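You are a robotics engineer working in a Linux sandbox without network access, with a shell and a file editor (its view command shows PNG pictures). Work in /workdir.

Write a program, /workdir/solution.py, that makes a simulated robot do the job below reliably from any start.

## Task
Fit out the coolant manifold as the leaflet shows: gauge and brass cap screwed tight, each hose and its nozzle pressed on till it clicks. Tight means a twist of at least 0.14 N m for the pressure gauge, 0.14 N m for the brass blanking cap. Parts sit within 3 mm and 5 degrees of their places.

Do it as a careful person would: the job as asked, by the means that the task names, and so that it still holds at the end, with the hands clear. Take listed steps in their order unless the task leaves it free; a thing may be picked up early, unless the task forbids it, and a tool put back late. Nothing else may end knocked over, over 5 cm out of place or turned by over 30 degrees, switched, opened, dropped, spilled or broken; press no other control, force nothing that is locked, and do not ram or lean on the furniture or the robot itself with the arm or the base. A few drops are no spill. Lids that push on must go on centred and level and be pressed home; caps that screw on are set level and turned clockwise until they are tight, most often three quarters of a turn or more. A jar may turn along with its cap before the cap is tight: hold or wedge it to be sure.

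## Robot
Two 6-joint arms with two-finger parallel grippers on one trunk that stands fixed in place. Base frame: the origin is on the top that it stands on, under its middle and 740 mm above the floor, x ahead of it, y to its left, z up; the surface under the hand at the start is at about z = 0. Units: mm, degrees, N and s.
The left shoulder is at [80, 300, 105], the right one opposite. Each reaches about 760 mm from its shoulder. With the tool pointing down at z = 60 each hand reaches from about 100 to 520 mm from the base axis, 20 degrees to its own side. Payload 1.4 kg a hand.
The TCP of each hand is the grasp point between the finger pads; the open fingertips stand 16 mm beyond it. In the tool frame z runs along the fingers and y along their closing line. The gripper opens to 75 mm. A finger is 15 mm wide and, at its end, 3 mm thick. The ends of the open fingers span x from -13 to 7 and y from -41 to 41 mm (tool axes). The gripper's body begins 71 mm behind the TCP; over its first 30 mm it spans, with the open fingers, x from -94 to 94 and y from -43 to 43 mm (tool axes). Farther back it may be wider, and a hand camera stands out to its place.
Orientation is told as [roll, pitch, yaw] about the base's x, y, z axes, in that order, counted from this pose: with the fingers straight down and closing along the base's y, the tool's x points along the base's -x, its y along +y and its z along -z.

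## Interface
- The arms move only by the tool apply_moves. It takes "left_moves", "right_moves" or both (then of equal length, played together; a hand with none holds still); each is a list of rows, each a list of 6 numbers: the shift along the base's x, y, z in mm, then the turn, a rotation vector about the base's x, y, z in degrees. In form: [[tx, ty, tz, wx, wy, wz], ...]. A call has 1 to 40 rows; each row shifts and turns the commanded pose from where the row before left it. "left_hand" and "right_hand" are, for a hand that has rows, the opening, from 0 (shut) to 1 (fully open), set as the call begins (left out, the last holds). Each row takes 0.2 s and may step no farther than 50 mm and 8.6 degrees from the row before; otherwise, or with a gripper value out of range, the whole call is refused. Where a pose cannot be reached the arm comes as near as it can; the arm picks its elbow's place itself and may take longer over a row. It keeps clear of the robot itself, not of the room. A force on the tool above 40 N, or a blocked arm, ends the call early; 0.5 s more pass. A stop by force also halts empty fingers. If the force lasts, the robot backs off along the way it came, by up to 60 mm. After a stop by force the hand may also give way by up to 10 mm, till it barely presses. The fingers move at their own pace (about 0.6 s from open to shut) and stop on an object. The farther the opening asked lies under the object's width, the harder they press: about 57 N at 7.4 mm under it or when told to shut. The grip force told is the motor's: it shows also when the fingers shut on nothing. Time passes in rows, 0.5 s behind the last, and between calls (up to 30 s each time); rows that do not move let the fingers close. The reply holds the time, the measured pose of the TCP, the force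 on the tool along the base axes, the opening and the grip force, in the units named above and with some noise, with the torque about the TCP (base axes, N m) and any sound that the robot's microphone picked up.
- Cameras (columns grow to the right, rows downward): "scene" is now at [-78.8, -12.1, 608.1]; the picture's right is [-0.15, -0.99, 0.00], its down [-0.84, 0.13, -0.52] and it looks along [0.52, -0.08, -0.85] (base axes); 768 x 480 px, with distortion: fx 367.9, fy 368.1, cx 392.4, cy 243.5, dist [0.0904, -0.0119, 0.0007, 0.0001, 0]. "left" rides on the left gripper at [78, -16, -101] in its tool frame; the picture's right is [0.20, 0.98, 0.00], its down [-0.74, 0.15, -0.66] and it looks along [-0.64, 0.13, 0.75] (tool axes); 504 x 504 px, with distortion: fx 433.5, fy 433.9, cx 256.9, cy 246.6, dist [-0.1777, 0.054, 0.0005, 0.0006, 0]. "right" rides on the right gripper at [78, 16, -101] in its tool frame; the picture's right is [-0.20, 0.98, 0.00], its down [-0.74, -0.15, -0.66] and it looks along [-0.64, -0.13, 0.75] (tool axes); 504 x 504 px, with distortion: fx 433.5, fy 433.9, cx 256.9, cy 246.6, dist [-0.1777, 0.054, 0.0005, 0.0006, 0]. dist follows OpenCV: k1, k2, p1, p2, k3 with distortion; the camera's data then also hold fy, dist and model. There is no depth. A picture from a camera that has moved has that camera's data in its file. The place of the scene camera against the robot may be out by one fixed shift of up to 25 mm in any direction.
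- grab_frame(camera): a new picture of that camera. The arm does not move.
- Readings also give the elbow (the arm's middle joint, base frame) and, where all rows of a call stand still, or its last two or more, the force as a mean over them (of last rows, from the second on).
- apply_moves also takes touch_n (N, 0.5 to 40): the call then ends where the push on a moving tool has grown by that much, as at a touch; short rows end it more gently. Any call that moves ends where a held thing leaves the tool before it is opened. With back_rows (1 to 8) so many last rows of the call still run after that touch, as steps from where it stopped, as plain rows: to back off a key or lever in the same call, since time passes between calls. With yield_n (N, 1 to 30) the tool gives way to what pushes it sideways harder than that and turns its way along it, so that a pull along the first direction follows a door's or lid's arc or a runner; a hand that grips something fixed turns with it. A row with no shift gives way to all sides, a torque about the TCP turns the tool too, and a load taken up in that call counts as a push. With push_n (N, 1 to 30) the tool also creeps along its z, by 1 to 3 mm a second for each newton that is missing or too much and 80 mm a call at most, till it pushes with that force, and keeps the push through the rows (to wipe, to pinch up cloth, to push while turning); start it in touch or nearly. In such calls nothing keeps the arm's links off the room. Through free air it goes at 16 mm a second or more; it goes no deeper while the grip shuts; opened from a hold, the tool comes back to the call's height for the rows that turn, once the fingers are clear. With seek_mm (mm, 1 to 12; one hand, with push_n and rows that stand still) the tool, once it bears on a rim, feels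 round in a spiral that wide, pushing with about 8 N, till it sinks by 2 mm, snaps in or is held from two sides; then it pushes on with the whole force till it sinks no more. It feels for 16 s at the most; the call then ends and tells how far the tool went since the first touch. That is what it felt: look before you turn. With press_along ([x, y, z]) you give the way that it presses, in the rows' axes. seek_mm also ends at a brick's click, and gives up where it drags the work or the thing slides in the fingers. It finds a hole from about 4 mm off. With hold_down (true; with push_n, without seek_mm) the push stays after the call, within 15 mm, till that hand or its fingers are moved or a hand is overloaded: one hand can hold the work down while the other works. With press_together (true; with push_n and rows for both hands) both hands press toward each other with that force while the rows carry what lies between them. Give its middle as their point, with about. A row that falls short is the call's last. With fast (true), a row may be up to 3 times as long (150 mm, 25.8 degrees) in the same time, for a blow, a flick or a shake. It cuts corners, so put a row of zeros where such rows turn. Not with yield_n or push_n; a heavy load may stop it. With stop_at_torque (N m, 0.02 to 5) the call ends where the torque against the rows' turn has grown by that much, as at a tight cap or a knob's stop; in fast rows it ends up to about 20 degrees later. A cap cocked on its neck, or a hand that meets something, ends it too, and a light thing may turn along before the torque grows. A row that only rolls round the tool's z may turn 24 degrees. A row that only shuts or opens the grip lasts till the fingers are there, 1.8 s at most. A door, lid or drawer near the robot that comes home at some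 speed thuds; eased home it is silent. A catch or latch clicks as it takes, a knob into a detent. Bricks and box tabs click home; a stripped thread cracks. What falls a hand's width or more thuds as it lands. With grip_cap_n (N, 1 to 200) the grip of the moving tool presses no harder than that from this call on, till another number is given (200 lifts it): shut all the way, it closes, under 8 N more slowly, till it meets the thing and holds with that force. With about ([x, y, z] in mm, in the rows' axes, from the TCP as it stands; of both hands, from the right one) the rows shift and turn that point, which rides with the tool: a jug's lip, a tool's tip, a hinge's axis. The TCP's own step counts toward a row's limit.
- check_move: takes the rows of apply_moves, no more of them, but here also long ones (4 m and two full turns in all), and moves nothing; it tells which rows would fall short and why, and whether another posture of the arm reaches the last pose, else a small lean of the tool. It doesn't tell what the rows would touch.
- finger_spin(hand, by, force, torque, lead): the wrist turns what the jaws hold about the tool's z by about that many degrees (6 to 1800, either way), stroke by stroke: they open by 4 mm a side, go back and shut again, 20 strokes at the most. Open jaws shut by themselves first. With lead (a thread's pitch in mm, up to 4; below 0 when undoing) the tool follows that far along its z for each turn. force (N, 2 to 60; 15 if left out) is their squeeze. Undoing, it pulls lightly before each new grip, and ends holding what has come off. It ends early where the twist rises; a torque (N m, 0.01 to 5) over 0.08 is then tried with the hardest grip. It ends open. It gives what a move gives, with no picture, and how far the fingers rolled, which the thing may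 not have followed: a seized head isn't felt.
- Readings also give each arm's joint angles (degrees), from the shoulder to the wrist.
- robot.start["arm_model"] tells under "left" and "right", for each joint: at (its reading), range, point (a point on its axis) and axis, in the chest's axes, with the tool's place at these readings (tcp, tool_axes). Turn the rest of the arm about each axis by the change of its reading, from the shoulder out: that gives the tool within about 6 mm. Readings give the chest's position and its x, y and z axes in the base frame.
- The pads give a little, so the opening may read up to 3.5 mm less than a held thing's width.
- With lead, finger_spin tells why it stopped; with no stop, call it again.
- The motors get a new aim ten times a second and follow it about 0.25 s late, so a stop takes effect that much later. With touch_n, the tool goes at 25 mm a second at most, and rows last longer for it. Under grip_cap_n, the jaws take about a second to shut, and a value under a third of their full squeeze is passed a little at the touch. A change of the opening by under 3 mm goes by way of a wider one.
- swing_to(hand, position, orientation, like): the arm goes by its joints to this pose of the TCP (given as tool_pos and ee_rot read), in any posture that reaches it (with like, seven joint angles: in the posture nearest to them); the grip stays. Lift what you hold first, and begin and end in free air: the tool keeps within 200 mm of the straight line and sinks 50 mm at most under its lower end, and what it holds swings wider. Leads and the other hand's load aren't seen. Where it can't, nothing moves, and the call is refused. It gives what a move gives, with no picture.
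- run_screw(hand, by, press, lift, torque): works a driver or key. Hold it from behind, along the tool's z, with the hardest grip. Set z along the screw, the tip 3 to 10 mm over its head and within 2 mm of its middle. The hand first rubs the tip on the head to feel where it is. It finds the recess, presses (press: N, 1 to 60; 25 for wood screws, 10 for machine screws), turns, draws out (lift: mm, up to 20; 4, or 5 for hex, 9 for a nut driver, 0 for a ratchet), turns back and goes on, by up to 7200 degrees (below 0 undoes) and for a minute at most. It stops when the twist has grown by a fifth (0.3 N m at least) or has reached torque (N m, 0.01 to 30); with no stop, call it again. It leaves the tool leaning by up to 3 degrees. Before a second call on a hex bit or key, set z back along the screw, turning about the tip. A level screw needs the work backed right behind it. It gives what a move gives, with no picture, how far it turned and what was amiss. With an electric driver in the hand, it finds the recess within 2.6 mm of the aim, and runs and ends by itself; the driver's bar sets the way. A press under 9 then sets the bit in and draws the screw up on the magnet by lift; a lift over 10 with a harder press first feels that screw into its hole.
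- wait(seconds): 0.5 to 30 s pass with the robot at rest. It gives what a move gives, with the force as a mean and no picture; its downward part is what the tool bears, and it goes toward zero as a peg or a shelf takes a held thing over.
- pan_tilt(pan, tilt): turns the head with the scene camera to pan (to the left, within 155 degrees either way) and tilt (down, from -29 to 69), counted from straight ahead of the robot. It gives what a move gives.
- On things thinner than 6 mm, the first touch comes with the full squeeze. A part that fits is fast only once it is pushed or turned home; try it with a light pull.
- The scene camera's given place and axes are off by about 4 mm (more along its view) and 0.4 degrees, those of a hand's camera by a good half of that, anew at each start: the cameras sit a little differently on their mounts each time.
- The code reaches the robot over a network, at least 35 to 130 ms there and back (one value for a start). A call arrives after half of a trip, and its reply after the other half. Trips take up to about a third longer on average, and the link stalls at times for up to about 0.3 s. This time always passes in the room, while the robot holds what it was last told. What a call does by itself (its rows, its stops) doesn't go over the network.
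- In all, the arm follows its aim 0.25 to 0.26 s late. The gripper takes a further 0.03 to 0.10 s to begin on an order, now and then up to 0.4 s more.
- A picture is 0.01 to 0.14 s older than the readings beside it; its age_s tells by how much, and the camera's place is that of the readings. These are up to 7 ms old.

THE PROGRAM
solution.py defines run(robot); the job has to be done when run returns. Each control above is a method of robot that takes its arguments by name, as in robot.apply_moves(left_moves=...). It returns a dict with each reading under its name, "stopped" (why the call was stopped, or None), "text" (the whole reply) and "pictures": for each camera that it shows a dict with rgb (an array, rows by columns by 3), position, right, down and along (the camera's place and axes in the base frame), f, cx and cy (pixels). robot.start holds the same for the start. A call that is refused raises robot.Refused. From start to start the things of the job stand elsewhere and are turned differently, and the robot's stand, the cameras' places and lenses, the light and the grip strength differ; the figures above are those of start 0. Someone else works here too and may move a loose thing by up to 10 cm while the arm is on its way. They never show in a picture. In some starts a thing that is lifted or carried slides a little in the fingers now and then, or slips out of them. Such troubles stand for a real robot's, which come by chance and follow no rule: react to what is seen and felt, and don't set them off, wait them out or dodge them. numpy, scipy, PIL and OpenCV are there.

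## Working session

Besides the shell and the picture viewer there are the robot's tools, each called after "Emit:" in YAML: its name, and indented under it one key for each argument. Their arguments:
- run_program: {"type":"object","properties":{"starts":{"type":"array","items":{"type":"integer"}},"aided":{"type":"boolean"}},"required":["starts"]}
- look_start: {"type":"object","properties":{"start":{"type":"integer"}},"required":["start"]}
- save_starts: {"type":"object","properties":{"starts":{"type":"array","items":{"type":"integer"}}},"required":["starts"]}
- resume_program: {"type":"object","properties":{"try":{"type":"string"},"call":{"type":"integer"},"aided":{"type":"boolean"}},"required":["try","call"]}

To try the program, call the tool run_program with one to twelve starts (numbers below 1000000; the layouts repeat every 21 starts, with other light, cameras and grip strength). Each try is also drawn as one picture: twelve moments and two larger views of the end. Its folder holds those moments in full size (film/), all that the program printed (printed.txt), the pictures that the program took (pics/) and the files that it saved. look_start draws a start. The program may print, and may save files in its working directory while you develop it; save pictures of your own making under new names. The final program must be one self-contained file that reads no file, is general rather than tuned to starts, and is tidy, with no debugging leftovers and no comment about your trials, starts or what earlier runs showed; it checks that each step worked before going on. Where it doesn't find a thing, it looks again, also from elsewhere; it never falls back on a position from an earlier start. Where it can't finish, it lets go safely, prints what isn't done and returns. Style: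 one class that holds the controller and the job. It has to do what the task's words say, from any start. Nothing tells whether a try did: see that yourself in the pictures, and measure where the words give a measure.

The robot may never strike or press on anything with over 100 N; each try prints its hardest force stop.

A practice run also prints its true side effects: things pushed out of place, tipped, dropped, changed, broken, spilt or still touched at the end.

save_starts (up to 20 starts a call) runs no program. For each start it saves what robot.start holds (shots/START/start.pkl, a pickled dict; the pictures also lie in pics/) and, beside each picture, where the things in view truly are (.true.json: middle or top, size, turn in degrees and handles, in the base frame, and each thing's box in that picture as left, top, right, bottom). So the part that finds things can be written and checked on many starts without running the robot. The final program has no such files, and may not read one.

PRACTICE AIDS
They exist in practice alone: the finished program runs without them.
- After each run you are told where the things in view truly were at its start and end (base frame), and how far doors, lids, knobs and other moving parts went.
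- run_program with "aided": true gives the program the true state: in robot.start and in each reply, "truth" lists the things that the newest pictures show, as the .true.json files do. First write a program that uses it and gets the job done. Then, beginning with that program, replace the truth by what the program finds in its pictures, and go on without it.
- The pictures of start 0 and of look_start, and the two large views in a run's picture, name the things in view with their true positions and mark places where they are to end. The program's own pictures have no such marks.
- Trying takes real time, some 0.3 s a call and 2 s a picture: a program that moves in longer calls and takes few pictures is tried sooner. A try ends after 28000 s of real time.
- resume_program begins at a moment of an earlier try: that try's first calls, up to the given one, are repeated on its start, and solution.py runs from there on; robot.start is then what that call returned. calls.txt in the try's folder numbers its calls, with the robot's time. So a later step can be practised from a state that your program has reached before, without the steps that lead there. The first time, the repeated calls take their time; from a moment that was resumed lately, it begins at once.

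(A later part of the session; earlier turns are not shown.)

```bash
cd /workdir/dev/src; cat d_vision.py e_body.py
```

```text
# ---------------------------------------------------------------- pictures

FAR = 5000.


def make_view(picture, pose):
    """The picture, balanced on the green of the bench, with a soft map for each colour of the job."""
    rgb = picture["rgb"].astype(np.float32)
    some = rgb[::4, ::4].reshape(-1, 3) + 4
    red, blue = np.log(some[:, 0] / some[:, 1]), np.log(some[:, 2] / some[:, 1])
    bench = (abs(red + .275) < .225) & (abs(blue + .185) < .215) & (red + blue < -.2) & (some[:, 1] > 45)
    if bench.sum() > 300:
        cast = np.exp([-.21 - np.median(red[bench]), 0, -.16 - np.median(blue[bench])])
        rgb *= (cast * 110 / np.median(some[bench, 1])).astype(np.float32)
    soft = cv2.GaussianBlur(rgb, (0, 0), .6) + 5
    red, blue, light = np.log(soft[..., 0] / soft[..., 1]), np.log(soft[..., 2] / soft[..., 1]), np.log(soft.mean(2))
    maps = dict(bench=ramp(red, -.03, -.12) * ramp(red, -.6, -.45) * ramp(blue, .02, -.06) * ramp(blue, -.5, -.35),
                blue=ramp(blue, .12, .32) * ramp(red, -.15, -.35),
                orange=ramp(red, .28, .44) * ramp(blue, -.2, -.4), warm=ramp(red - blue, .2, .5),
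                brass=ramp(blue, -.4, -.65) * ramp(red, .52, .38) * ramp(red, -.15, -.05),
                white=ramp(light, 4.5, 4.9) * ramp(abs(blue), .45, .25) * ramp(abs(red), .2, .12),
                dark=5.5 - light, light=light - 3)
    maps.update(metal=np.maximum(maps["brass"], .42 * maps["warm"]), dial=maps["white"])
    return Bag(rgb=rgb, maps=maps, pose=pose, dist=np.array(picture["dist"], float), depth=np.full_like(light, FAR),
               lens=np.array([[picture["f"], 0, picture["cx"]], [0, picture["fy"], picture["cy"]], [0, 0, 1]]))


def to_pixels(view, points):
    """Pixels of points given in the camera's frame."""
    x, y = np.moveaxis(points[..., :2] / np.maximum(points[..., 2:], 1), -1, 0)
    k1, k2, p1, p2, k3 = view.dist
    r2 = np.minimum(x * x + y * y, 3)
    gain = 1 + r2 * (k1 + r2 * (k2 + r2 * k3))
    bent = np.stack([x * gain + 2 * p1 * x * y + p2 * (r2 + 2 * x * x),
                     y * gain + p1 * (r2 + 2 * y * y) + 2 * p2 * x * y], -1)
    return np.clip(bent * view.lens.diagonal()[:2] + view.lens[:2, 2], -5000, 5000)


def project(view, points):
    return to_pixels(view, (points - view.pose[:3, 3]) @ view.pose[:3, :3])


def at_height(view, pixels, height):
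    """Where the rays through these pixels meet a level plane."""
    flat = cv2.undistortPoints(np.array(pixels, float).reshape(-1, 1, 2), view.lens, view.dist)[:, 0]
    rays = np.c_[flat, np.ones(len(flat))] @ view.pose[:3, :3].T
    return view.pose[:3, 3] + rays * (height - view.pose[2, 3]) / np.minimum(rays[:, 2:], -1e-3)


def floor_of(view, height):
    """For every fourth pixel each way, the point of a level plane that it shows."""
    pixels = np.indices(view.depth.shape)[::-1, ::4, ::4].transpose(1, 2, 0)
    return at_height(view, pixels, height).reshape(pixels.shape[:2] + (3,))


def veil(view, balls):
    """Notes for each pixel how far the camera can see before one of these balls is in the way."""
    seen = moved(inverse(view.pose), balls)
    seen = seen[seen[:, 2] > np.maximum(seen[:, 3], length(seen[:, :2]) / 2)]
    seen = seen[np.argsort(-length(seen[:, :3]))]
    across = unit(np.cross(seen[:, :3], Y))
    rims = circle(12)[:, :2] @ np.stack([across, np.cross(unit(seen[:, :3]), across)], 1) * seen[:, None, 3:]
    view.depth[:] = FAR
    for ball, rim in zip(seen, to_pixels(view, seen[:, None, :3] + 1.04 * rims)):
        cv2.fillConvexPoly(view.depth, rim.round().astype(np.int32), float(length(ball[:3]) - ball[3] / 2))


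def sample(image, pixels, outside=0):
    grid = pixels.astype(np.float32).reshape(-1, pixels.shape[-2], 2)
    if not grid.size:
        return np.zeros(pixels.shape[:-1] + image.shape[2:], np.float32)
    values = cv2.remap(image, grid, None, cv2.INTER_LINEAR, borderMode=cv2.BORDER_CONSTANT, borderValue=outside)
    return values.reshape(pixels.shape[:-1] + image.shape[2:])


def in_sight(view, points, farthest=FAR):
    distance = length(points - view.pose[:3, 3])
    return (sample(view.depth, project(view, points)) > distance) & (distance < farthest)


# ---------------------------------------------------------------- edge models
# An edge group is (map inside, map outside or None, least contrast, rows of point + tangent + outward).

def line_edge(a, b, outward, count):
    a, b = np.array(a, float), np.array(b, float)
    points = a + (b - a) * (np.arange(count)[:, None] + .5) / count
    return np.c_[points, np.tile(unit(b - a), (count, 1)), np.tile(outward, (count, 1))]


def ring_edge(centre, radius, count):
    outward = circle(count)
    return np.c_[centre + radius * outward, np.cross(Z, outward), outward]


def prism_outline(corners, bottom, top, eye, counts):
    edges = []
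    for a, b, count in zip(corners, np.roll(corners, -1, 0), counts):
        outward = unit(np.cross(b - a, Z))
        near = (eye - a) @ outward > 0
        height = Z * (bottom if near else top)
        edges.append(line_edge(a + height, b + height, outward + (-Z if near else Z), count))
    return np.vstack(edges)


def manifold_edges(eye):
    wide, long, high = MANIFOLD
    body = np.array([[-wide, -long, 0], [wide, -long, 0], [wide, long, 0], [-wide, long, 0]])
    nuts = [prism_outline(10.16 * circle(6) + spigot * Y, high, 36.85, eye, [3] * 6) for spigot in SPIGOTS]
    bores = [ring_edge(spigot, 2.78, 12) for spigot in SPIGOTS] + [ring_edge(nipple, 3.32, 12) for nipple in NIPPLES]
    groups = [("brass", "bench", .5, prism_outline(body, 1.25, high, eye, [8, 50, 8, 50])),
              ("orange", None, .5, np.vstack(nuts)), ("dark", None, .25, np.vstack(bores))]
    if eye[0] < -60:
        label = np.array([[-wide, y, z] for y, z in ((-42.1, 8.8), (42.1, 8.8), (42.1, 21), (-42.1, 21))])
        sides = zip(label, np.roll(label, -1, 0), (-Z, Y, Z, -Y), (20, 3, 20, 3))
        groups.append(("white", "brass", .3, np.vstack([line_edge(*side) for side in sides])))
    return groups


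def behind_part(part, eye, points):
    """Which points the eye cannot see for the part; all in the part's frame."""
    rays = unit(points - eye)
    nearest = ((Z * part.height / 2 - eye) * rays).sum(1)
    reach = np.hypot(part.height / 2, part.radius)
    distance = nearest[:, None] + np.linspace(-reach, reach, 60)
    probes = eye + rays[:, None] * distance[..., None]
    inside = length(probes[..., :2]) < np.interp(probes[..., 2], part.profile[:, 1], part.profile[:, 0], 0, 0)
    return inside, distance < length(points - eye)[:, None]


def part_outline(part, eye):
    """The outline of a turned part as seen from the eye, in the part's frame."""
    profile = np.vstack([[0, 0], part.profile, [0, part.height]])
    along = np.diff(profile, axis=0)
    normals = unit(along[:, ::-1] * [1, -1])
    radial, bearing, rows = circle(40), np.arctan2(eye[1], eye[0]), []
    facing = normals[:, :1] * (radial @ eye - profile[:-1, :1]) + normals[:, 1:] * (eye[2] - profile[:-1, 1:]) > 0
    for i, (radius, height) in enumerate(part.profile):
        outward = radial[facing[i] != facing[i + 1]]
        points = radius * outward + height * Z
        tangent = np.cross(Z, outward)
        normal = unit(np.cross(tangent, points - eye))
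        mean = normals[i] + normals[i + 1]
        normal *= np.sign((normal * (mean[0] * outward + mean[1] * Z)).sum(1))[:, None]
        rows.append(np.c_[points, tangent, normal])
    for (radius, height), step, normal in zip(profile, along, normals):
        cosine = (radius - normal[1] * (eye[2] - height) / max(normal[0], 1e-6)) / max(length(eye[:2]), 1e-6)
        for angle in bearing + np.arccos(cosine) * np.array([1, -1]) if abs(cosine) < 1 else ():
            outward = np.array([np.cos(angle), np.sin(angle), 0])
            foot = radius * outward + height * Z
            rows.append(line_edge(foot, foot + step[0] * outward + step[1] * Z, normal[0] * outward + normal[1] * Z,
                                  int(length(step) / 2 + 1)))
    rows = np.vstack(rows)
    return rows[~behind_part(part, eye, rows[:, :3] + .3 * rows[:, 6:])[0].any(1)]


def part_edges(part, eye):
    if part is GAUGE:
        return [("light", None, .4, ring_edge(Z * part.height, DIAL_RADIUS, 60))]
    return [(part.colour, None, .45, part_outline(part, eye))]


def find_edges(view, pixels, normals, inside, outside, reach):
    """Along each normal: the offset of the strongest step out of the inside colour, and its contrast."""
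    offsets = np.arange(-reach - 3, reach + 3.01, .5)
    lines = pixels[:, None] + normals[:, None] * offsets[:, None]

    def before_and_after(name):
        means = ndimage.uniform_filter1d(sample(view.maps[name], lines), 5, axis=1)
        return means[:, 2:-10], means[:, 10:-2]

    contrast = np.subtract(*before_and_after(inside))
    if outside:
        contrast = np.minimum(contrast, before_and_after(outside)[1])
    best = np.argmax(contrast * (1 - .3 * (offsets[6:-6] / reach) ** 2), 1)
    offset, steps = offsets[6 + best], np.arange(-2.5, 2.51, .5)
    for _ in range(2):
        colours = sample(view.rgb, pixels[:, None] + normals[:, None] * (offset[:, None] + steps)[..., None])
        colours -= colours[:, -2:].mean(1, keepdims=True)
        step = colours[:, :2].mean(1, keepdims=True)
        share = np.clip((colours * step).sum(2) / ((step * step).sum(2) + 1e-3), 0, 1)
        slope = np.diff(share, axis=1).clip(max=0) ** 2 + 1e-9
        offset = offset + np.clip(slope @ (steps[1:] - .25) / slope.sum(1), -1, 1)
    return offset, contrast[np.arange(len(best)), best]


def match_edges(view, groups, in_camera, reach):
    """Model points with the pixel and normal of the edge found for each, and how many were in sight."""
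    matches, shown = [np.zeros((0, 7))], 0
    for inside, outside, least, rows in groups:
        pixels, ahead, out = (to_pixels(view, carry(in_camera, rows[:, :3] + .1 * way))
                              for way in (0, rows[:, 3:6], rows[:, 6:]))
        normals = unit(ahead - pixels)[:, ::-1] * [1, -1]
        normals *= np.where(((out - pixels) * normals).sum(1) < 0, -1, 1)[:, None]
        depth = sample(view.depth, pixels[:, None] + 4 * circle(4)[:, :2]).min(1, initial=FAR)
        clear = depth > length(carry(in_camera, rows[:, :3]))
        if clear.any():
            offset, contrast = find_edges(view, pixels[clear], normals[clear], inside, outside, reach)
            found = pixels[clear] + normals[clear] * offset[:, None]
            matches.append(np.c_[rows[clear, :3], found, normals[clear]][contrast > least])
            shown += clear.sum()
    return np.vstack(matches), shown


def fit_edges(view, edges, in_camera, pose, weight, reaches, start=None, bleed=0.):
    """Moves a pose, held to its first value by weight, till the model's edges lie on the picture's.

    in_camera(pose) places the model in the camera's frame; edges(eye) gives its edge groups.
    All edges together may seem to lie bleed pixels farther out or in than they do.
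    """
    prior, pose = pose, pose if start is None else start
    nudges = .01 * np.eye(7, 6, -1)
    for reach in reaches:
        placed = in_camera(pose)
        matches, shown = match_edges(view, edges(inverse(placed)[:3, 3]), placed, reach)
        for _ in range(3):
            pixels = to_pixels(view, carry(in_camera(nudged(pose, nudges)), matches[:, :3]))
            miss = ((pixels - matches[:, 3:5]) * matches[:, 5:]).sum(-1)
            slopes = (miss[1:] - miss[0]) / .01
            trust = 1 / (1 + (miss[0] * 4 / reach) ** 2) / max(reach / 2, 1) ** 2
            weighted = (slopes - (slopes @ trust)[:, None] * bleed ** 2 / (1 + bleed ** 2 * trust.sum())) * trust
            pull = weighted @ miss[0] + weight @ step_between(prior, pose)
            pose = nudged(pose, -np.linalg.solve(weighted @ slopes.T + weight, pull))
    good = int((abs(miss[0]) < 1).sum())
    return Bag(pose=pose, weight=weighted @ slopes.T, good=good, share=good / max(shown, 1), matches=matches)


def loosened(weight, spread):
    """The weight of a measurement that has this much more scatter."""
    return weight @ np.linalg.inv(np.eye(6) + np.diag(np.square(spread)) @ weight)


def aim_at_manifold(view, span):
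    """The camera's pose, turned by up to span pixels so that the manifold's colours fall into place."""
    along = np.arange(-115, 116, 10.)
    clues = [([[x, y, z] for y in along for x, z in ((-14, 30), (14, 30), (-19, 5))], "brass", 1),
             ([[x, spigot[1] + y, 37] for spigot in SPIGOTS for x in (-5, 0, 5) for y in (-5, 0, 5)], "orange", 2),
             ([[x, y, z] for y in along for x, z in ((27, 30), (-27, 0))], "brass", -1),
             ([[x, y, 30] for x in (-10, 0, 10) for y in (-130, 130)], "brass", -2)]
    steps = np.linspace(-span, span, 41)
    shifts = np.stack(np.meshgrid(steps, steps), -1).reshape(-1, 1, 2)
    tried = []
    for roll in np.linspace(-1, 1, 5) * span / 16:
        pose = view.pose @ frame(turn(roll * Z))
        scores = sum(gain * sample(view.maps[name], to_pixels(view, carry(inverse(pose), points)) + shifts).sum(1)
                     for points, name, gain in clues)
        right, down = np.degrees(shifts[scores.argmax(), 0] / view.lens[0, 0])
        tried.append((scores.max(), pose @ frame(turn([down, -right, 0]))))
    return max(tried, key=lambda entry: entry[0])[1]


def find_manifold(view):
    """The manifold's pose in a scene picture: three orange spigots in a row on a brass bar; or None."""
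    labels, count = ndimage.label(view.maps["orange"] > .5)
    if count < 3:
        return None
    spots = at_height(view, np.array(ndimage.center_of_mass(labels > 0, labels, range(1, count + 1)))[:, ::-1], 38)
    best, best_share = None, .45
    for i, j in np.argwhere(abs(length(spots[:, None] - spots) - 84) < 10):
        middle, along = (spots[i] + spots[j]) / 2 * [1, 1, 0], unit(spots[i] - spots[j])
        pose = frame(np.c_[np.cross(along, Z), along, Z], middle)
        if length(spots - middle - 38 * Z).min() < 8 and carry(inverse(pose), [view.pose[:3, 3]])[0, 0] < 0:
            top = carry(pose, [[x, y, 30] for x in (-14, 14) for y in range(-115, 116, 10)])
            share = sample(view.maps["brass"], project(view, top)).mean()
            if share > best_share:
                best, best_share = pose, share
    return best



# ---------------------------------------------------------------- solid shapes, as balls (x, y, z, radius)

FINGER = [(14, -6, 3), (8, -12, 4), (0, -19, 5), (-9, -28, 6), (-19, -37, 8), (-30, -46, 12), (-42, -62, 18), (-54, -86, 22)]
PINCH = np.array([-1.5, 0, 9])
TRUNK = np.array([[0, 0, 0, 48], [0, 0, 40, 40]] + [[10 - z / 4, 0, z, 25] for z in range(70, 640, 35)])


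def ball_chain(start, end, radius, count):
    centres = start[..., None, :] + (end - start)[..., None, :] * np.linspace(0, 1, count)[:, None]
    return np.concatenate([centres, np.full(centres.shape[:-1] + (1,), radius)], -1)


def moved(pose, balls):
    centres = carry(pose, balls[..., :3])
    return np.concatenate([centres, np.broadcast_to(balls[..., 3:], centres.shape[:-1] + (1,))], -1)


def hand_balls(arm, opening):
    """The fingers at this opening, the gripper's body and the camera, in the tool's frame."""
    fingers = [(x, side * (opening + thick) / 2, z, thick / 2) for z, rear, thick in FINGER for side in (-1, 1)
               for x in np.linspace(rear + 1, 6.5 - thick / 2, 2 + int(-rear / max(thick, 8)))]
    plate = [(x, y, -75, 13) for x in np.linspace(-85, -5, 6) for y in (-26, -9, 9, 26)]
    motor = [(-44, 0, z, 31) for z in (-105, -135, -165)]
    lens = arm.mount[:3, 3] - 12 * arm.mount[:3, 2]
    bracket = ball_chain(np.array([-10., 0, -118]), lens * [1, 1, 0] - 122 * Z, 13, 5)
    return np.vstack([fingers, plate, motor, bracket, np.r_[lens, 22]])


def part_balls(part):
    heights = np.linspace(6, part.height - 6, int(part.height / 10) + 1)
    rings = [(*(max(part.radius - 8.5, 0) * way + z * Z), 8) for z in heights for way in circle(6 if part.radius > 9 else 1)]
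    return np.array(rings)


def link_balls(arm, joints):
    """Foot, upper arm, forearm and wrist, in the frame of the arm's root."""
    shoulder, elbow, wrist, swivel = np.moveaxis(forward(arm, joints)[1], -2, 0)
    return np.concatenate([ball_chain(0 * shoulder - 50 * Z, 0 * shoulder + 30 * Z, 48, 3),
                           ball_chain(shoulder, elbow, 42, 7), ball_chain(elbow, wrist, 42, 6),
                           ball_chain(wrist, swivel, 36, 2)], -2)


def ball_gap(some, others):
    apart = ((some[..., :3] ** 2).sum(-1)[..., None] + (others[..., :3] ** 2).sum(-1)[..., None, :]
             - 2 * some[..., :3] @ np.swapaxes(others[..., :3], -1, -2))
    return (np.sqrt(abs(apart)) - some[..., 3:] - others[..., None, :, 3]).min((-1, -2))


def prism_gap(across, balls, height):
    """Gaps of balls to a prism that stands on z = 0, given their centres' level distance from it."""
    along = abs(balls[..., 2] - height / 2) - height / 2
    outside = np.hypot(np.maximum(across, 0), np.maximum(along, 0))
    return (outside + np.minimum(np.maximum(across, along), 0) - balls[..., 3]).min(-1)


def block_gap(balls, middle, half, height):
    over = abs(balls[..., :2] - middle) - half
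    return prism_gap(np.minimum(over.max(-1), 0) + length(np.maximum(over, 0)), balls, height)


def part_gap(balls, thing):
    """A thing that is only guessed at gets a wider berth, and a hose the height of the longest."""
    local = moved(inverse(thing.pose).astype(balls.dtype), balls)
    part = LONG_HOSE if thing.part.colour == "blue" and thing.stands and not thing.sure else thing.part
    return prism_gap(length(local[..., :2]) - part.radius, local, part.height) - 8 * (not thing.sure)


# ---------------------------------------------------------------- the map of the bench

CELL = 4.
MAP_CORNER = np.array([-700., -800])
MAP_CELLS = np.stack(np.meshgrid(np.arange(300), np.arange(400)), -1) * CELL + MAP_CORNER
LOW, BULKY, TALL = 10., 95., 280.


def distance_map(region):
    """Signed distance in mm from a region of the map."""
    outside, inside = (cv2.distanceTransform(side.astype(np.uint8), cv2.DIST_L2, 5) for side in (~region, region))
    return (np.clip(outside - inside, -200, 200) * CELL - np.where(region, -CELL, CELL) / 2).astype(np.float32)


def bulk_maps(covered, unseen):
    """Distance maps by height: whatever covers the bench is taken to be the taller, the wider it is."""
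    inside = distance_map(distance_map(distance_map(covered) < 6) < -6)

    def wider_than(radius, spread):
        return distance_map(inside < -radius) < radius * spread

    bulky, tall = (wider_than(radius, 1.4) & wider_than(32, 1.1) for radius in (41, 85))
    return {BULKY: distance_map(bulky | unseen), TALL: distance_map(tall)}


def on_map(distances, points):
    return sample(distances, (points[..., :2] - MAP_CORNER) / CELL)
```

```bash
cd /workdir/dev/src; cat f_find.py
```

```text
# ---------------------------------------------------------------- finding parts

FAMILIES = {"dial": [GAUGE], "orange": [NEEDLE, SHOWER, WIDE], "metal": [CAP], "blue": [LONG_HOSE, MEDIUM_HOSE, SHORT_HOSE]}
HIDDEN = -.125
STANDING, LEANING = np.array([5, 5, 1.5, .7, .7, .7]), np.array([5, 5, 3, 15, 15, 15])


def manifold_mask(view, blocks):
    """The pixels that these blocks of the manifold take up, with a margin for their blurred edge."""
    mask = np.zeros(view.depth.shape, np.uint8)
    for middle, half, height in blocks:
        corners = np.array([(*(middle + np.multiply(half, (x, y))), z) for x in (-1, 1) for y in (-1, 1) for z in (0, height)])
        if carry(inverse(view.pose), corners)[:, 2].min() > 10:
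            cv2.fillConvexPoly(mask, cv2.convexHull(project(view, corners).round().astype(np.int32)), 1)
    return cv2.dilate(mask, np.ones((3, 3))) > 0


def evidence_for(view, family):
    """From 1 where the family's colour shows to -1 where it does not; near 0 where that tells nothing."""
    colour = np.minimum(2.5 * cv2.GaussianBlur(view.maps[family], (0, 0), .6) - 1, 1)
    behind = manifold_mask(view, MANIFOLD_BLOCKS)
    alike = {"blue": False, "orange": manifold_mask(view, SPIGOT_BLOCKS)}.get(family, behind)
    return np.where((view.depth < FAR) | alike | behind & (colour < 0), HIDDEN, colour).astype(np.float32)


def middle_of(thing):
    return carry(thing.pose, [Z * thing.part.height / 2])[0]


def apart(thing, other):
    """Level distance of two things of one colour; endless if their colours differ."""
    return length((middle_of(thing) - middle_of(other))[:2]) if thing.part.colour == other.part.colour else np.inf


def rests(part):
    """The ways in which a part may rest: its rotation and the height of its middle."""
    half = part.height / 2
    ways = [(np.eye(3), half + .4 * LOW)]
    ways += [(turn(yaw * Z) @ turn(90 * Y), part.radius - 1) for yaw in range(0, 360, 15 if half > 20 else 30)]
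    if part is CAP:
        ways += [(turn(30 * way), 13.5) for way in circle(6)]
    if part is SHOWER:
        ways += [(turn(180 * X), half)]
    return ways


def silhouette(view, part, pose, scale):
    """The part's coloured face as a small mask, and the pixel of that mask's corner."""
    profile = np.array([[DIAL_RADIUS, part.height]] * 2) if part is GAUGE else part.profile
    rings = project(view, carry(pose, profile[:, None, :1] * circle(16) + profile[:, None, 1:] * Z)) * scale
    corner = np.floor(rings.min((0, 1))).astype(int) - 4
    width, height = np.minimum(np.ceil(rings.max((0, 1))).astype(int) + 5 - corner, 400)
    mask = np.zeros((3 * height, 3 * width), np.uint8)
    for band in np.concatenate([rings[:-1], rings[1:]], 1):
        cv2.fillConvexPoly(mask, cv2.convexHull(np.round(3 * (band - corner) + 1).astype(np.int32)), 255)
    return cv2.resize(mask, (width, height), interpolation=cv2.INTER_AREA).astype(np.float32) / 255, corner


def patch(image, corner, shape):
    return cv2.warpAffine(image, np.c_[np.eye(2), -corner], shape[::-1], flags=cv2.INTER_NEAREST)


def rim_of(mask):
    return cv2.dilate(mask, np.ones((5, 5))) - cv2.dilate(mask, np.ones((2, 2)))


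def slide_template(view, evidence, seed, part, rest, scale):
    """Puts a resting part where, covering the seed pixel, it explains the most of the evidence."""
    rotation, height = rest
    pixel, stands = seed / scale, abs(rotation[2, 2]) > .99
    for _ in range(2):
        pose = frame(rotation, at_height(view, pixel, height)[0] - rotation @ Z * part.height / 2)
        mask, corner = silhouette(view, part, pose, scale)
        size = np.array(mask.shape[::-1])
        sums = cv2.matchTemplate(patch(evidence, seed - size + 1, tuple(2 * size[::-1] - 1)), mask, cv2.TM_CCORR)
        sums[mask[::-1, ::-1] < .3] = -1e6
        _, gain, _, best = cv2.minMaxLoc(sums)
        shift = seed - size + 1 + best - corner
        pixel = pixel + shift / scale
    pose = frame(rotation, at_height(view, pixel, height)[0] - rotation @ Z * part.height / 2)
    return Bag(part=part, pose=pose, stands=stands, gain=gain * (1 if stands else .9), share=0, looks=[])


def grade(view, evidence, thing, scale):
    """Notes how much evidence a placed part explains, how well it is filled and how free its rim is."""
    mask, corner = silhouette(view, thing.part, thing.pose, scale)
    seen = patch(evidence, corner, mask.shape)
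    shown = (seen != 0) & (seen != HIDDEN)
    thing.gain, thing.shown = (seen * mask).sum(), (mask * shown).sum() / max(mask.sum(), 1)
    fill, spill = ((seen * area * shown).sum() / max((area * shown).sum(), 1) for area in (mask, rim_of(mask)))
    thing.match = (fill - spill) / 2
    return cv2.dilate(mask, np.ones((3, 3))) > .1, corner


def fit_part(view, part, pose, spread, reaches=(8, 5, 3, 2, 2)):
    """Fits a part's outline; it turns about its middle."""
    middle, camera = frame(position=Z * part.height / 2), inverse(view.pose)
    fit = fit_edges(view, lambda eye: part_edges(part, eye), lambda tried: camera @ tried @ inverse(middle),
                    pose @ middle, np.diag(np.array(spread, float) ** -2), reaches, bleed=.3)
    fit.pose = fit.pose @ inverse(middle)
    return fit


def fit_resting(view, thing, reaches=(8, 5, 3, 2, 2)):
    """Fits a loose part. One that stands is put on the bench or on a board, by its size and the ground round it."""
    part, pose = thing.part, thing.pose
    if thing.stands:
        thing.pose = fit_part(view, part, pose, (20, 20, 10, .5, .5, .5), reaches).pose
        middle, eye = middle_of(thing), view.pose[:3, 3]
        foot = middle - Z * part.height / 2
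        ground = project(view, foot + (part.radius + 6) * circle(24)[circle(24) @ (eye - foot) > 0])
        level = LOW * (foot[2] + 14 * (.45 - sample(view.maps["bench"], ground, .45).mean()) > LOW / 2)
        pose = shifted(thing.pose, (middle - eye) * (level - foot[2]) / min(middle[2] - eye[2], -40))
        reaches = (4, 3, 2, 2)
    fit = fit_part(view, part, pose, STANDING if thing.stands else LEANING, reaches)
    thing.pose, thing.share = fit.pose, fit.share


def find_parts(view, family, wanted, allowed, close):
    """Parts of one colour, the plainest first. In close pictures their outlines are fitted as well."""
    scale = .5 if close else 1
    evidence = cv2.resize(evidence_for(view, family), None, fx=scale, fy=scale, interpolation=cv2.INTER_AREA)
    blur = 5 * scale * view.lens[0, 0] * max(-view.pose[2, 2], .5) / view.pose[2, 3] * (2 if family == "dial" else 1)
    rows, columns = np.indices(evidence.shape)
    open_pixels = allowed[(rows / scale / 4).astype(int), (columns / scale / 4).astype(int)]
    found, untried = [], np.ones_like(open_pixels)
    for _ in range(10):
        left = np.maximum(evidence, 0) * open_pixels
        peaks = (cv2.GaussianBlur(left, (0, 0), blur) - cv2.GaussianBlur(left, (0, 0), 3 * blur)) * untried * (left > 0)
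        _, peak, _, seed = cv2.minMaxLoc(peaks)
        if peak < .08:
            break
        tried = sorted((slide_template(view, evidence, np.array(seed), part, rest, scale)
                        for part in wanted for rest in rests(part)), key=lambda thing: -thing.gain)[:5]
        for thing in tried:
            if close:
                fit_resting(view, thing)
            grade(view, evidence, thing, scale)
        best = max(tried, key=lambda thing: thing.gain * (1 + thing.share) * (1 if thing.stands else .85 if close else .7))
        untried &= np.hypot(columns - seed[0], rows - seed[1]) > 3 * blur
        if best.match > .55:
            mask, corner = grade(view, evidence, best, scale)
            evidence[patch(mask.astype(np.uint8), -corner, evidence.shape) > 0] = HIDDEN
            best.score = best.share + best.match
            best.sure = (best.score > (1.3 if best.part is CAP else 1.52) and best.shown > .7
                         and in_sight(view, carry(best.pose, np.outer([0, best.part.height + 5], Z)), 350).all())
            found.append(best)
    return found
```

```bash
cd /workdir/dev/src; cat j_job.py
```

```text
# ---------------------------------------------------------------- the job

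PARKED = np.array([0., -30, -5, 45, 0, 0])
DRAWN_IN = np.array([0., -25, 5, 84, 0, 0])
STILL, DOWN = np.zeros((40, 6)), [0, 0, -1]
TURNS = np.arange(0., 360, 10)
LIFT = 35.
SLIPS = np.array([[x, 0, z, 0, tilt, 0.] for x, z, tilt in
                  ((0, 0, 0), (0, 6, 0), (0, -5, 0), (5, 3, 0), (-5, 0, 0), (0, 0, 10), (0, 0, -10))])
TIGHT = .42  # N m: the 0.14 that is asked for, with room for the friction in the reading


class Setback(Exception):
    """A step did not work out; the part is looked for and tried again."""


def tool_rotation(heading, tilt, spin=0.):
    """Fingers tilted from straight down towards a heading, the camera on the low side unless spun."""
    heading, tilt, spin = (np.asarray(angle, float)[..., None] for angle in (heading, tilt, spin))
    return turn(heading * Z) @ turn(-tilt * Y) @ turn(spin * Z) @ TOOL_DOWN


def width_of(part):
    return 2 * part.radius


def opening_for(part):
    return width_of(part) + 18


def standoff(part, grip):
    """How far back from a grip the fingertips are well clear of the part."""
    return 32 + np.clip(part.height - grip[..., 2, 3], 0, 35) * abs(grip[..., 2, 2])


def way_in(part, pose, grip):
    """The tool's poses on its way to a grip on a part, and then with the part lifted."""
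    tool, back = pose @ grip, standoff(part, grip)[..., None] * Z
    poses = [tool @ frame(position=-share * back) for share in (1, .6, .25, 0)]
    return np.stack(poses + [shifted(tool, LIFT * Z)], -3)


class Job:
    def __init__(self, robot):
        self.robot, self.reading = robot, robot.start
        self.random = np.random.default_rng(0)
        self.arms = [make_arm(robot.start, side) for side in ("left", "right")]
        self.main = None
        self.scene_stand = None
        self.covered = np.zeros(MAP_CELLS.shape[:2], bool)
        self.strewn, self.unseen = self.covered.copy(), ~self.covered
        self.clutter = {}
        self.loose, self.fitted, self.leaning = [], [], []

    # ------------------------------------------------------------ readings

    def joints(self, arm):
        return backward(arm, inverse(arm.root) @ read_pose(self.reading, arm.side))

    def tool(self, arm):
        return true_tool(arm, self.joints(arm), arm.calibration)

    def opening(self, arm):
        return self.reading[arm.side + "_opening"]

    def force(self, arm):
        return arm.stand[:3, :3] @ self.reading[arm.side + "_contact_force"]

    def is_fitted(self, part):
        return any(thing.part is part for thing in self.fitted)

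    def other(self, arm):
        return self.arms[arm is self.arms[0]]

    # ------------------------------------------------------------ room

    def hand(self, arm):
        """The hand and what it holds, in the tool's frame."""
        balls = hand_balls(arm, self.opening(arm))
        return np.vstack([balls, moved(arm.held.pose, part_balls(arm.held.part))]) if arm.held else balls

    def body(self, arm):
        links = moved(shifted(arm.stand, arm.calibration[FOOT]), link_balls(arm, self.joints(arm)))
        return np.vstack([links, moved(self.tool(arm), self.hand(arm))])

    def trunk(self, arm):
        return moved(shifted(arm.stand, arm.calibration[FOOT]) @ inverse(arm.root), TRUNK)

    def gaps(self, arm, joints, hand):
        """For each posture: the gaps to low clutter, to the bench, and to each other thing."""
        stand = shifted(arm.stand, arm.calibration[FOOT])
        hand = moved(true_tool(arm, joints, arm.calibration), hand).astype(np.float32)
        links = moved(stand, link_balls(arm, joints)).astype(np.float32)
        both = np.concatenate([hand, links[..., 5:, :]], -2)
        gaps = [prism_gap(on_map(self.clutter[LOW], hand), hand, LOW), (hand[..., 2] - hand[..., 3]).min(-1)]
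        gaps += [prism_gap(on_map(self.clutter[height], both), both, height) for height in (BULKY, TALL)]
        gaps += [np.min([block_gap(hand, *block) for block in MANIFOLD_BLOCKS], 0)]
        gaps += [part_gap(hand, thing) for thing in self.loose + self.fitted]
        others = np.vstack([self.trunk(arm), self.body(self.other(arm))[:18]]).astype(np.float32)
        gaps += [2.5 * ball_gap(hand[..., ::2, :], links[..., :10, :]) - 5, ball_gap(both[..., ::2, :], others) - 5]
        return np.stack(gaps, -1)

    # ------------------------------------------------------------ moving

    def act(self, arm, rows, opening=None, **options):
        """Plays rows, in calls of at most 40, till they end or one is stopped."""
        if opening is not None:
            options[arm.side + "_hand"] = float(np.clip(opening / 75, 0, 1))
        for first in range(0, len(rows), 40):
            options[arm.side + "_moves"] = np.round(rows[first:first + 40], 3).tolist()
            self.reading = self.robot.apply_moves(**options)
            if self.reading["stopped"]:
                break
        return self.reading["stopped"]

    def rows_along(self, arm, path, pace=35., count=None):
        """Even rows from where the arm is through a path of joint angles."""
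        path = np.vstack([self.joints(arm), path])
        fine = np.linspace(path[:-1], path[1:], 12, axis=1).reshape(-1, 6)
        poses = forward(arm, fine)[0]
        steps = step_between(poses[:-1], poses[1:])
        done = np.r_[0, np.cumsum(np.maximum(length(steps[:, :3]), 5 * length(steps[:, 3:])))]
        marks = np.linspace(0, done[-1], (count or int(done[-1] / pace) + 1) + 1)
        poses = forward(arm, np.stack([np.interp(marks, done, column) for column in fine.T], -1))[0]
        return step_between(poses[:-1], poses[1:])

    def is_allowed(self, arm, path):
        rows = self.rows_along(arm, path, count=40)
        return "short" not in self.robot.check_move(**{arm.side + "_moves": rows.tolist()})["text"]

    def route(self, arm, goal, onward):
        """The shortest of some raised joint paths that keeps well clear of everything; or None."""
        start, hand = self.joints(arm), self.hand(arm)
        ends = self.gaps(arm, np.array([start, goal]), hand)[:, 1:].min(0)
        for spread in (.6, 1.3):
            lift = self.random.normal([0, -18, -12, 0, 0, 0], [7, 12, 14, 14, 6, 6], (40, 2, 6)) * spread
            lift[::2, 1] = lift[::2, 0]
            lift[0] = 0
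            vias = start + (goal - start) * np.sort(self.random.uniform(0, 1, (40, 2, 1)), 1) + lift
            corners = np.concatenate([np.tile(start, (40, 1, 1)), vias, np.tile(goal, (40, 1, 1))], 1)
            corners = corners[(joint_room(arm, vias) > 3).all(1) & (link_ends(arm, vias)[..., 3].real > 60).all(1)]
            paths = np.linspace(corners[:, :-1], corners[:, 1:], 12, axis=2).reshape(len(corners), -1, 6)
            gaps = self.gaps(arm, paths, hand)[..., 1:]
            steps = abs(np.diff(paths, axis=1)).max(-1)
            crowding = (ramp(gaps, 50, 0) ** 3).sum(-1)[:, 1:]
            cost = (steps * (1 + 20 * crowding)).sum(1) + 1e4 * (gaps < np.minimum(ends - 2, 15)).any((1, 2))
            for best in np.argsort(cost)[:3]:
                if cost[best] < 1e4 and self.is_allowed(arm, np.vstack([corners[best, 1:], onward])):
                    return corners[best, 1:]
        return None

    def travel(self, arm, goals):
        """Goes to the first of these postures that can be reached, and tells which that was.

        A goal may list further postures, which the arm must then be able to go on to.
        """
        for index, goal in enumerate(goals[:8]):
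            goal = np.atleast_2d(goal)
            path = self.route(arm, goal[0], goal[1:])
            if path is not None:
                if self.act(arm, np.vstack([self.rows_along(arm, path), np.zeros((2, 6))])):
                    raise Setback("the move was stopped: " + self.reading["stopped"])
                return index
        raise Setback("no free way")

    def glide(self, arm, pose, pace=20., still=0, **options):
        """Moves the tool straight to a pose."""
        start = self.tool(arm)
        path = joints_for(arm, nudged(start, step_between(start, pose) * np.linspace(.2, 1, 5)[:, None]))
        if joint_room(arm, path).min() < -20:
            raise Setback("out of reach")
        return self.act(arm, np.vstack([self.rows_along(arm, path, pace), np.zeros((still, 6))]), **options)

    def settle(self, arm, pose, within=.7):
        """The soft arm stops short of its aim, so the rest is asked for again."""
        for _ in range(5):
            if length(step_between(self.tool(arm), pose) * [1, 1, 1, .5, .5, .5]) < within:
                break
            self.glide(arm, pose)
        if length(step_between(self.tool(arm), pose)) > 5:
            raise Setback("the hand does not get to its place")

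    def park(self, arm, heading=0):
        posture = PARKED + heading * np.eye(6)[0]
        if abs(self.joints(arm) - posture).max() > 10:
            self.travel(arm, [posture])

    # ------------------------------------------------------------ looking

    def veil_known(self, view, things, but=None):
        """Marks what the robot and these parts hide."""
        balls = [moved(thing.pose, part_balls(thing.part)) for thing in things if thing.sure and thing is not but]
        veil(view, np.vstack([view.robot, *balls]) + [0, 0, 0, 1])

    def scene_view(self):
        picture = self.robot.grab_frame(camera="scene")["pictures"]["scene"]
        told = read_camera(picture)
        view = make_view(picture, told)
        first = self.scene_stand is None
        if first:
            manifold = find_manifold(view)
            if manifold is None:
                return None
            self.scene_stand = inverse(manifold)
        view.pose = self.scene_stand @ told
        if first:
            weight = np.diag(np.array([20, 20, 15, .3, .3, 2]) ** -2.)
            view.pose = fit_edges(view, manifold_edges, inverse, view.pose, weight, (5, 3, 2, 2)).pose
            self.scene_stand = view.pose @ inverse(told)
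            manifold = inverse(self.scene_stand)
            manifold = frame(turn(turn_of(manifold[:3, :3]) * Z), manifold[:3, 3] * [1, 1, 0])
            for arm in self.arms:
                arm.stand = inverse(manifold) @ arm.root
            self.main = min(self.arms, key=lambda arm: length(arm.stand[:2, 3]))
        view.robot = np.vstack([*map(self.body, self.arms), self.trunk(self.main)]) + [0, 0, 0, 12]
        return view

    def map_bench(self, view, close=False):
        """Notes what covers the bench. Close views only mend the map of low things such as boards."""
        self.veil_known(view, self.fitted)
        view.depth[manifold_mask(view, MANIFOLD_BLOCKS)] = 0
        cells = np.concatenate([MAP_CELLS, 0 * MAP_CELLS[..., :1]], -1)
        pixels = project(view, cells)
        depth = sample(view.depth, pixels, -FAR)
        shown, covered = depth > .99 * FAR, sample(view.maps["bench"], pixels) < .3
        if close:
            shown &= length(cells - view.pose[:3, 3] - 190 * view.pose[:3, 2]) < 170
        else:
            self.covered = np.where(shown, covered, self.covered) & (abs(MAP_CELLS) > [45, 145]).any(-1)
            self.unseen &= depth < 0
            self.clutter = bulk_maps(self.covered, self.unseen)
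        own = cv2.dilate(view.maps["blue"] + view.maps["warm"], np.ones((5, 5)))
        self.strewn = np.where(shown, covered & (sample(own, pixels) < .3), self.strewn)
        self.clutter[LOW] = distance_map(cv2.medianBlur(self.strewn.astype(np.uint8), 3) > 0)

    def parts_in(self, view, close):
        """The loose parts that a picture shows clear of the manifold and the clutter."""
        self.veil_known(view, self.fitted)
        floor = floor_of(view, 15)
        room = np.min([on_map(self.clutter[height], floor) for height in (BULKY, TALL)], 0)
        allowed = (room > -8) & (length(floor - view.pose[:3, 3]) < (420 if close else 1100))
        found = []
        for family, parts in FAMILIES.items():
            parts = [part for part in parts if not self.is_fitted(part)]
            found += find_parts(view, family, parts, allowed, close) if parts else []
        return found

    def hand_view(self, arm):
        """A picture from the hand, placed by the manifold where enough of that shows."""
        picture = self.robot.grab_frame(camera=arm.side)["pictures"][arm.side]
        joints = backward(arm, inverse(arm.root) @ read_camera(picture) @ inverse(arm.mount))
        pose, slopes = camera_slopes(arm, joints, arm.calibration)
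        view = make_view(picture, pose)
        own = self.hand(arm)
        view.robot = moved(pose @ inverse(true_mount(arm, arm.calibration)), own)
        self.veil_known(view, self.fitted + self.loose)
        doubt = slopes @ arm.doubt @ slopes.T + np.diag(PICTURE_SPREAD ** 2)
        span = min(100, 8 * np.sqrt(doubt[:3, :3].trace() / 4 + doubt[3:, 3:].trace() * 4))
        reaches, start = ((12, 8, 5, 3, 2, 2), aim_at_manifold(view, span)) if span > 20 else ((6, 4, 3, 2, 2), None)
        fit = fit_edges(view, manifold_edges, inverse, pose, np.linalg.inv(doubt), reaches, start)
        view.placed = fit.good > (60 if arm.sights else 130) and fit.share > (.45 if arm.sights else .6)
        if view.placed:
            arm.sights.append((joints, fit.pose, loosened(2 * fit.weight, PICTURE_SPREAD)))
            calibrate(arm, 3)
            view.pose = fit.pose
        view.tool = view.pose @ inverse(true_mount(arm, arm.calibration))
        view.robot = np.vstack([moved(view.tool, own), self.body(self.other(arm))[:10]])
        view.drift = view.tool @ inverse(self.tool(arm))
        return view

    def viewpoints(self, arm, target, nearest, farthest, room=30):
        """Clear postures that show a point beside the fingers, with their lines of sight."""
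        *angles, distance = self.random.uniform([-180, -30, -45, nearest], [180, 50, 45, farthest], (3000, 4)).T
        rotation = tool_rotation(*angles)
        sight = rotation @ unit(arm.mount[:3, 2] + .35 * Z) * distance[:, None]
        joints = joints_for(arm, frame(rotation, target - sight - rotation @ arm.mount[:3, 3]))
        usable = np.flatnonzero((joint_room(arm, joints) > 5) & (sight[:, 2] < -.4 * distance))[:500]
        usable = usable[self.gaps(arm, joints[usable], self.hand(arm))[:, 1:].min(-1) > room]
        return joints[usable], sight[usable]

    def learn_arm(self, arm):
        """Calibrates an arm by looking at the manifold: first as a whole, then from the most telling places."""
        for attempt in range(12):
            if len(arm.sights) >= 6:
                return
            self.park(self.other(arm))
            target = np.array([0, self.random.uniform(-40, 40) * bool(arm.sights), 30])
            joints, sight = self.viewpoints(arm, target, *((190, 260, 30) if arm.sights else (320, 380, 50)))
            if not len(joints):
                continue
            cost = angle_between(sight, np.array([.65, 0, -.75])) + self.random.uniform(0, 5 * attempt + 1, len(sight))
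            if arm.sights:
                slopes = camera_slopes(arm, joints, arm.calibration)[1] / PICTURE_SPREAD[:, None]
                gain = np.linalg.slogdet(np.eye(6) + slopes @ arm.doubt @ slopes.transpose(0, 2, 1))[1]
                cost = np.maximum(cost - 20 - 10 * len(arm.sights), 0) / 3 - gain
            with suppress(Setback):
                self.travel(arm, joints[np.argsort(cost)])
                self.hand_view(arm)
        if len(arm.sights) < 3:
            raise Setback(f"the {arm.side} hand's camera does not find the manifold")

    def begin(self):
        for arm in self.arms:
            drawn_in = DRAWN_IN + self.joints(arm) * [1, 0, 0, 0, 0, 0]
            self.act(arm, self.rows_along(arm, [drawn_in, PARKED]), opening=50)
        for pan in (None, -30, 30, 0, -60, 60):
            if pan is not None:
                self.reading = self.robot.pan_tilt(pan=pan, tilt=55)
            view = self.scene_view()
            if view:
                return self.map_bench(view)
        raise Setback("the manifold is not in sight")
```

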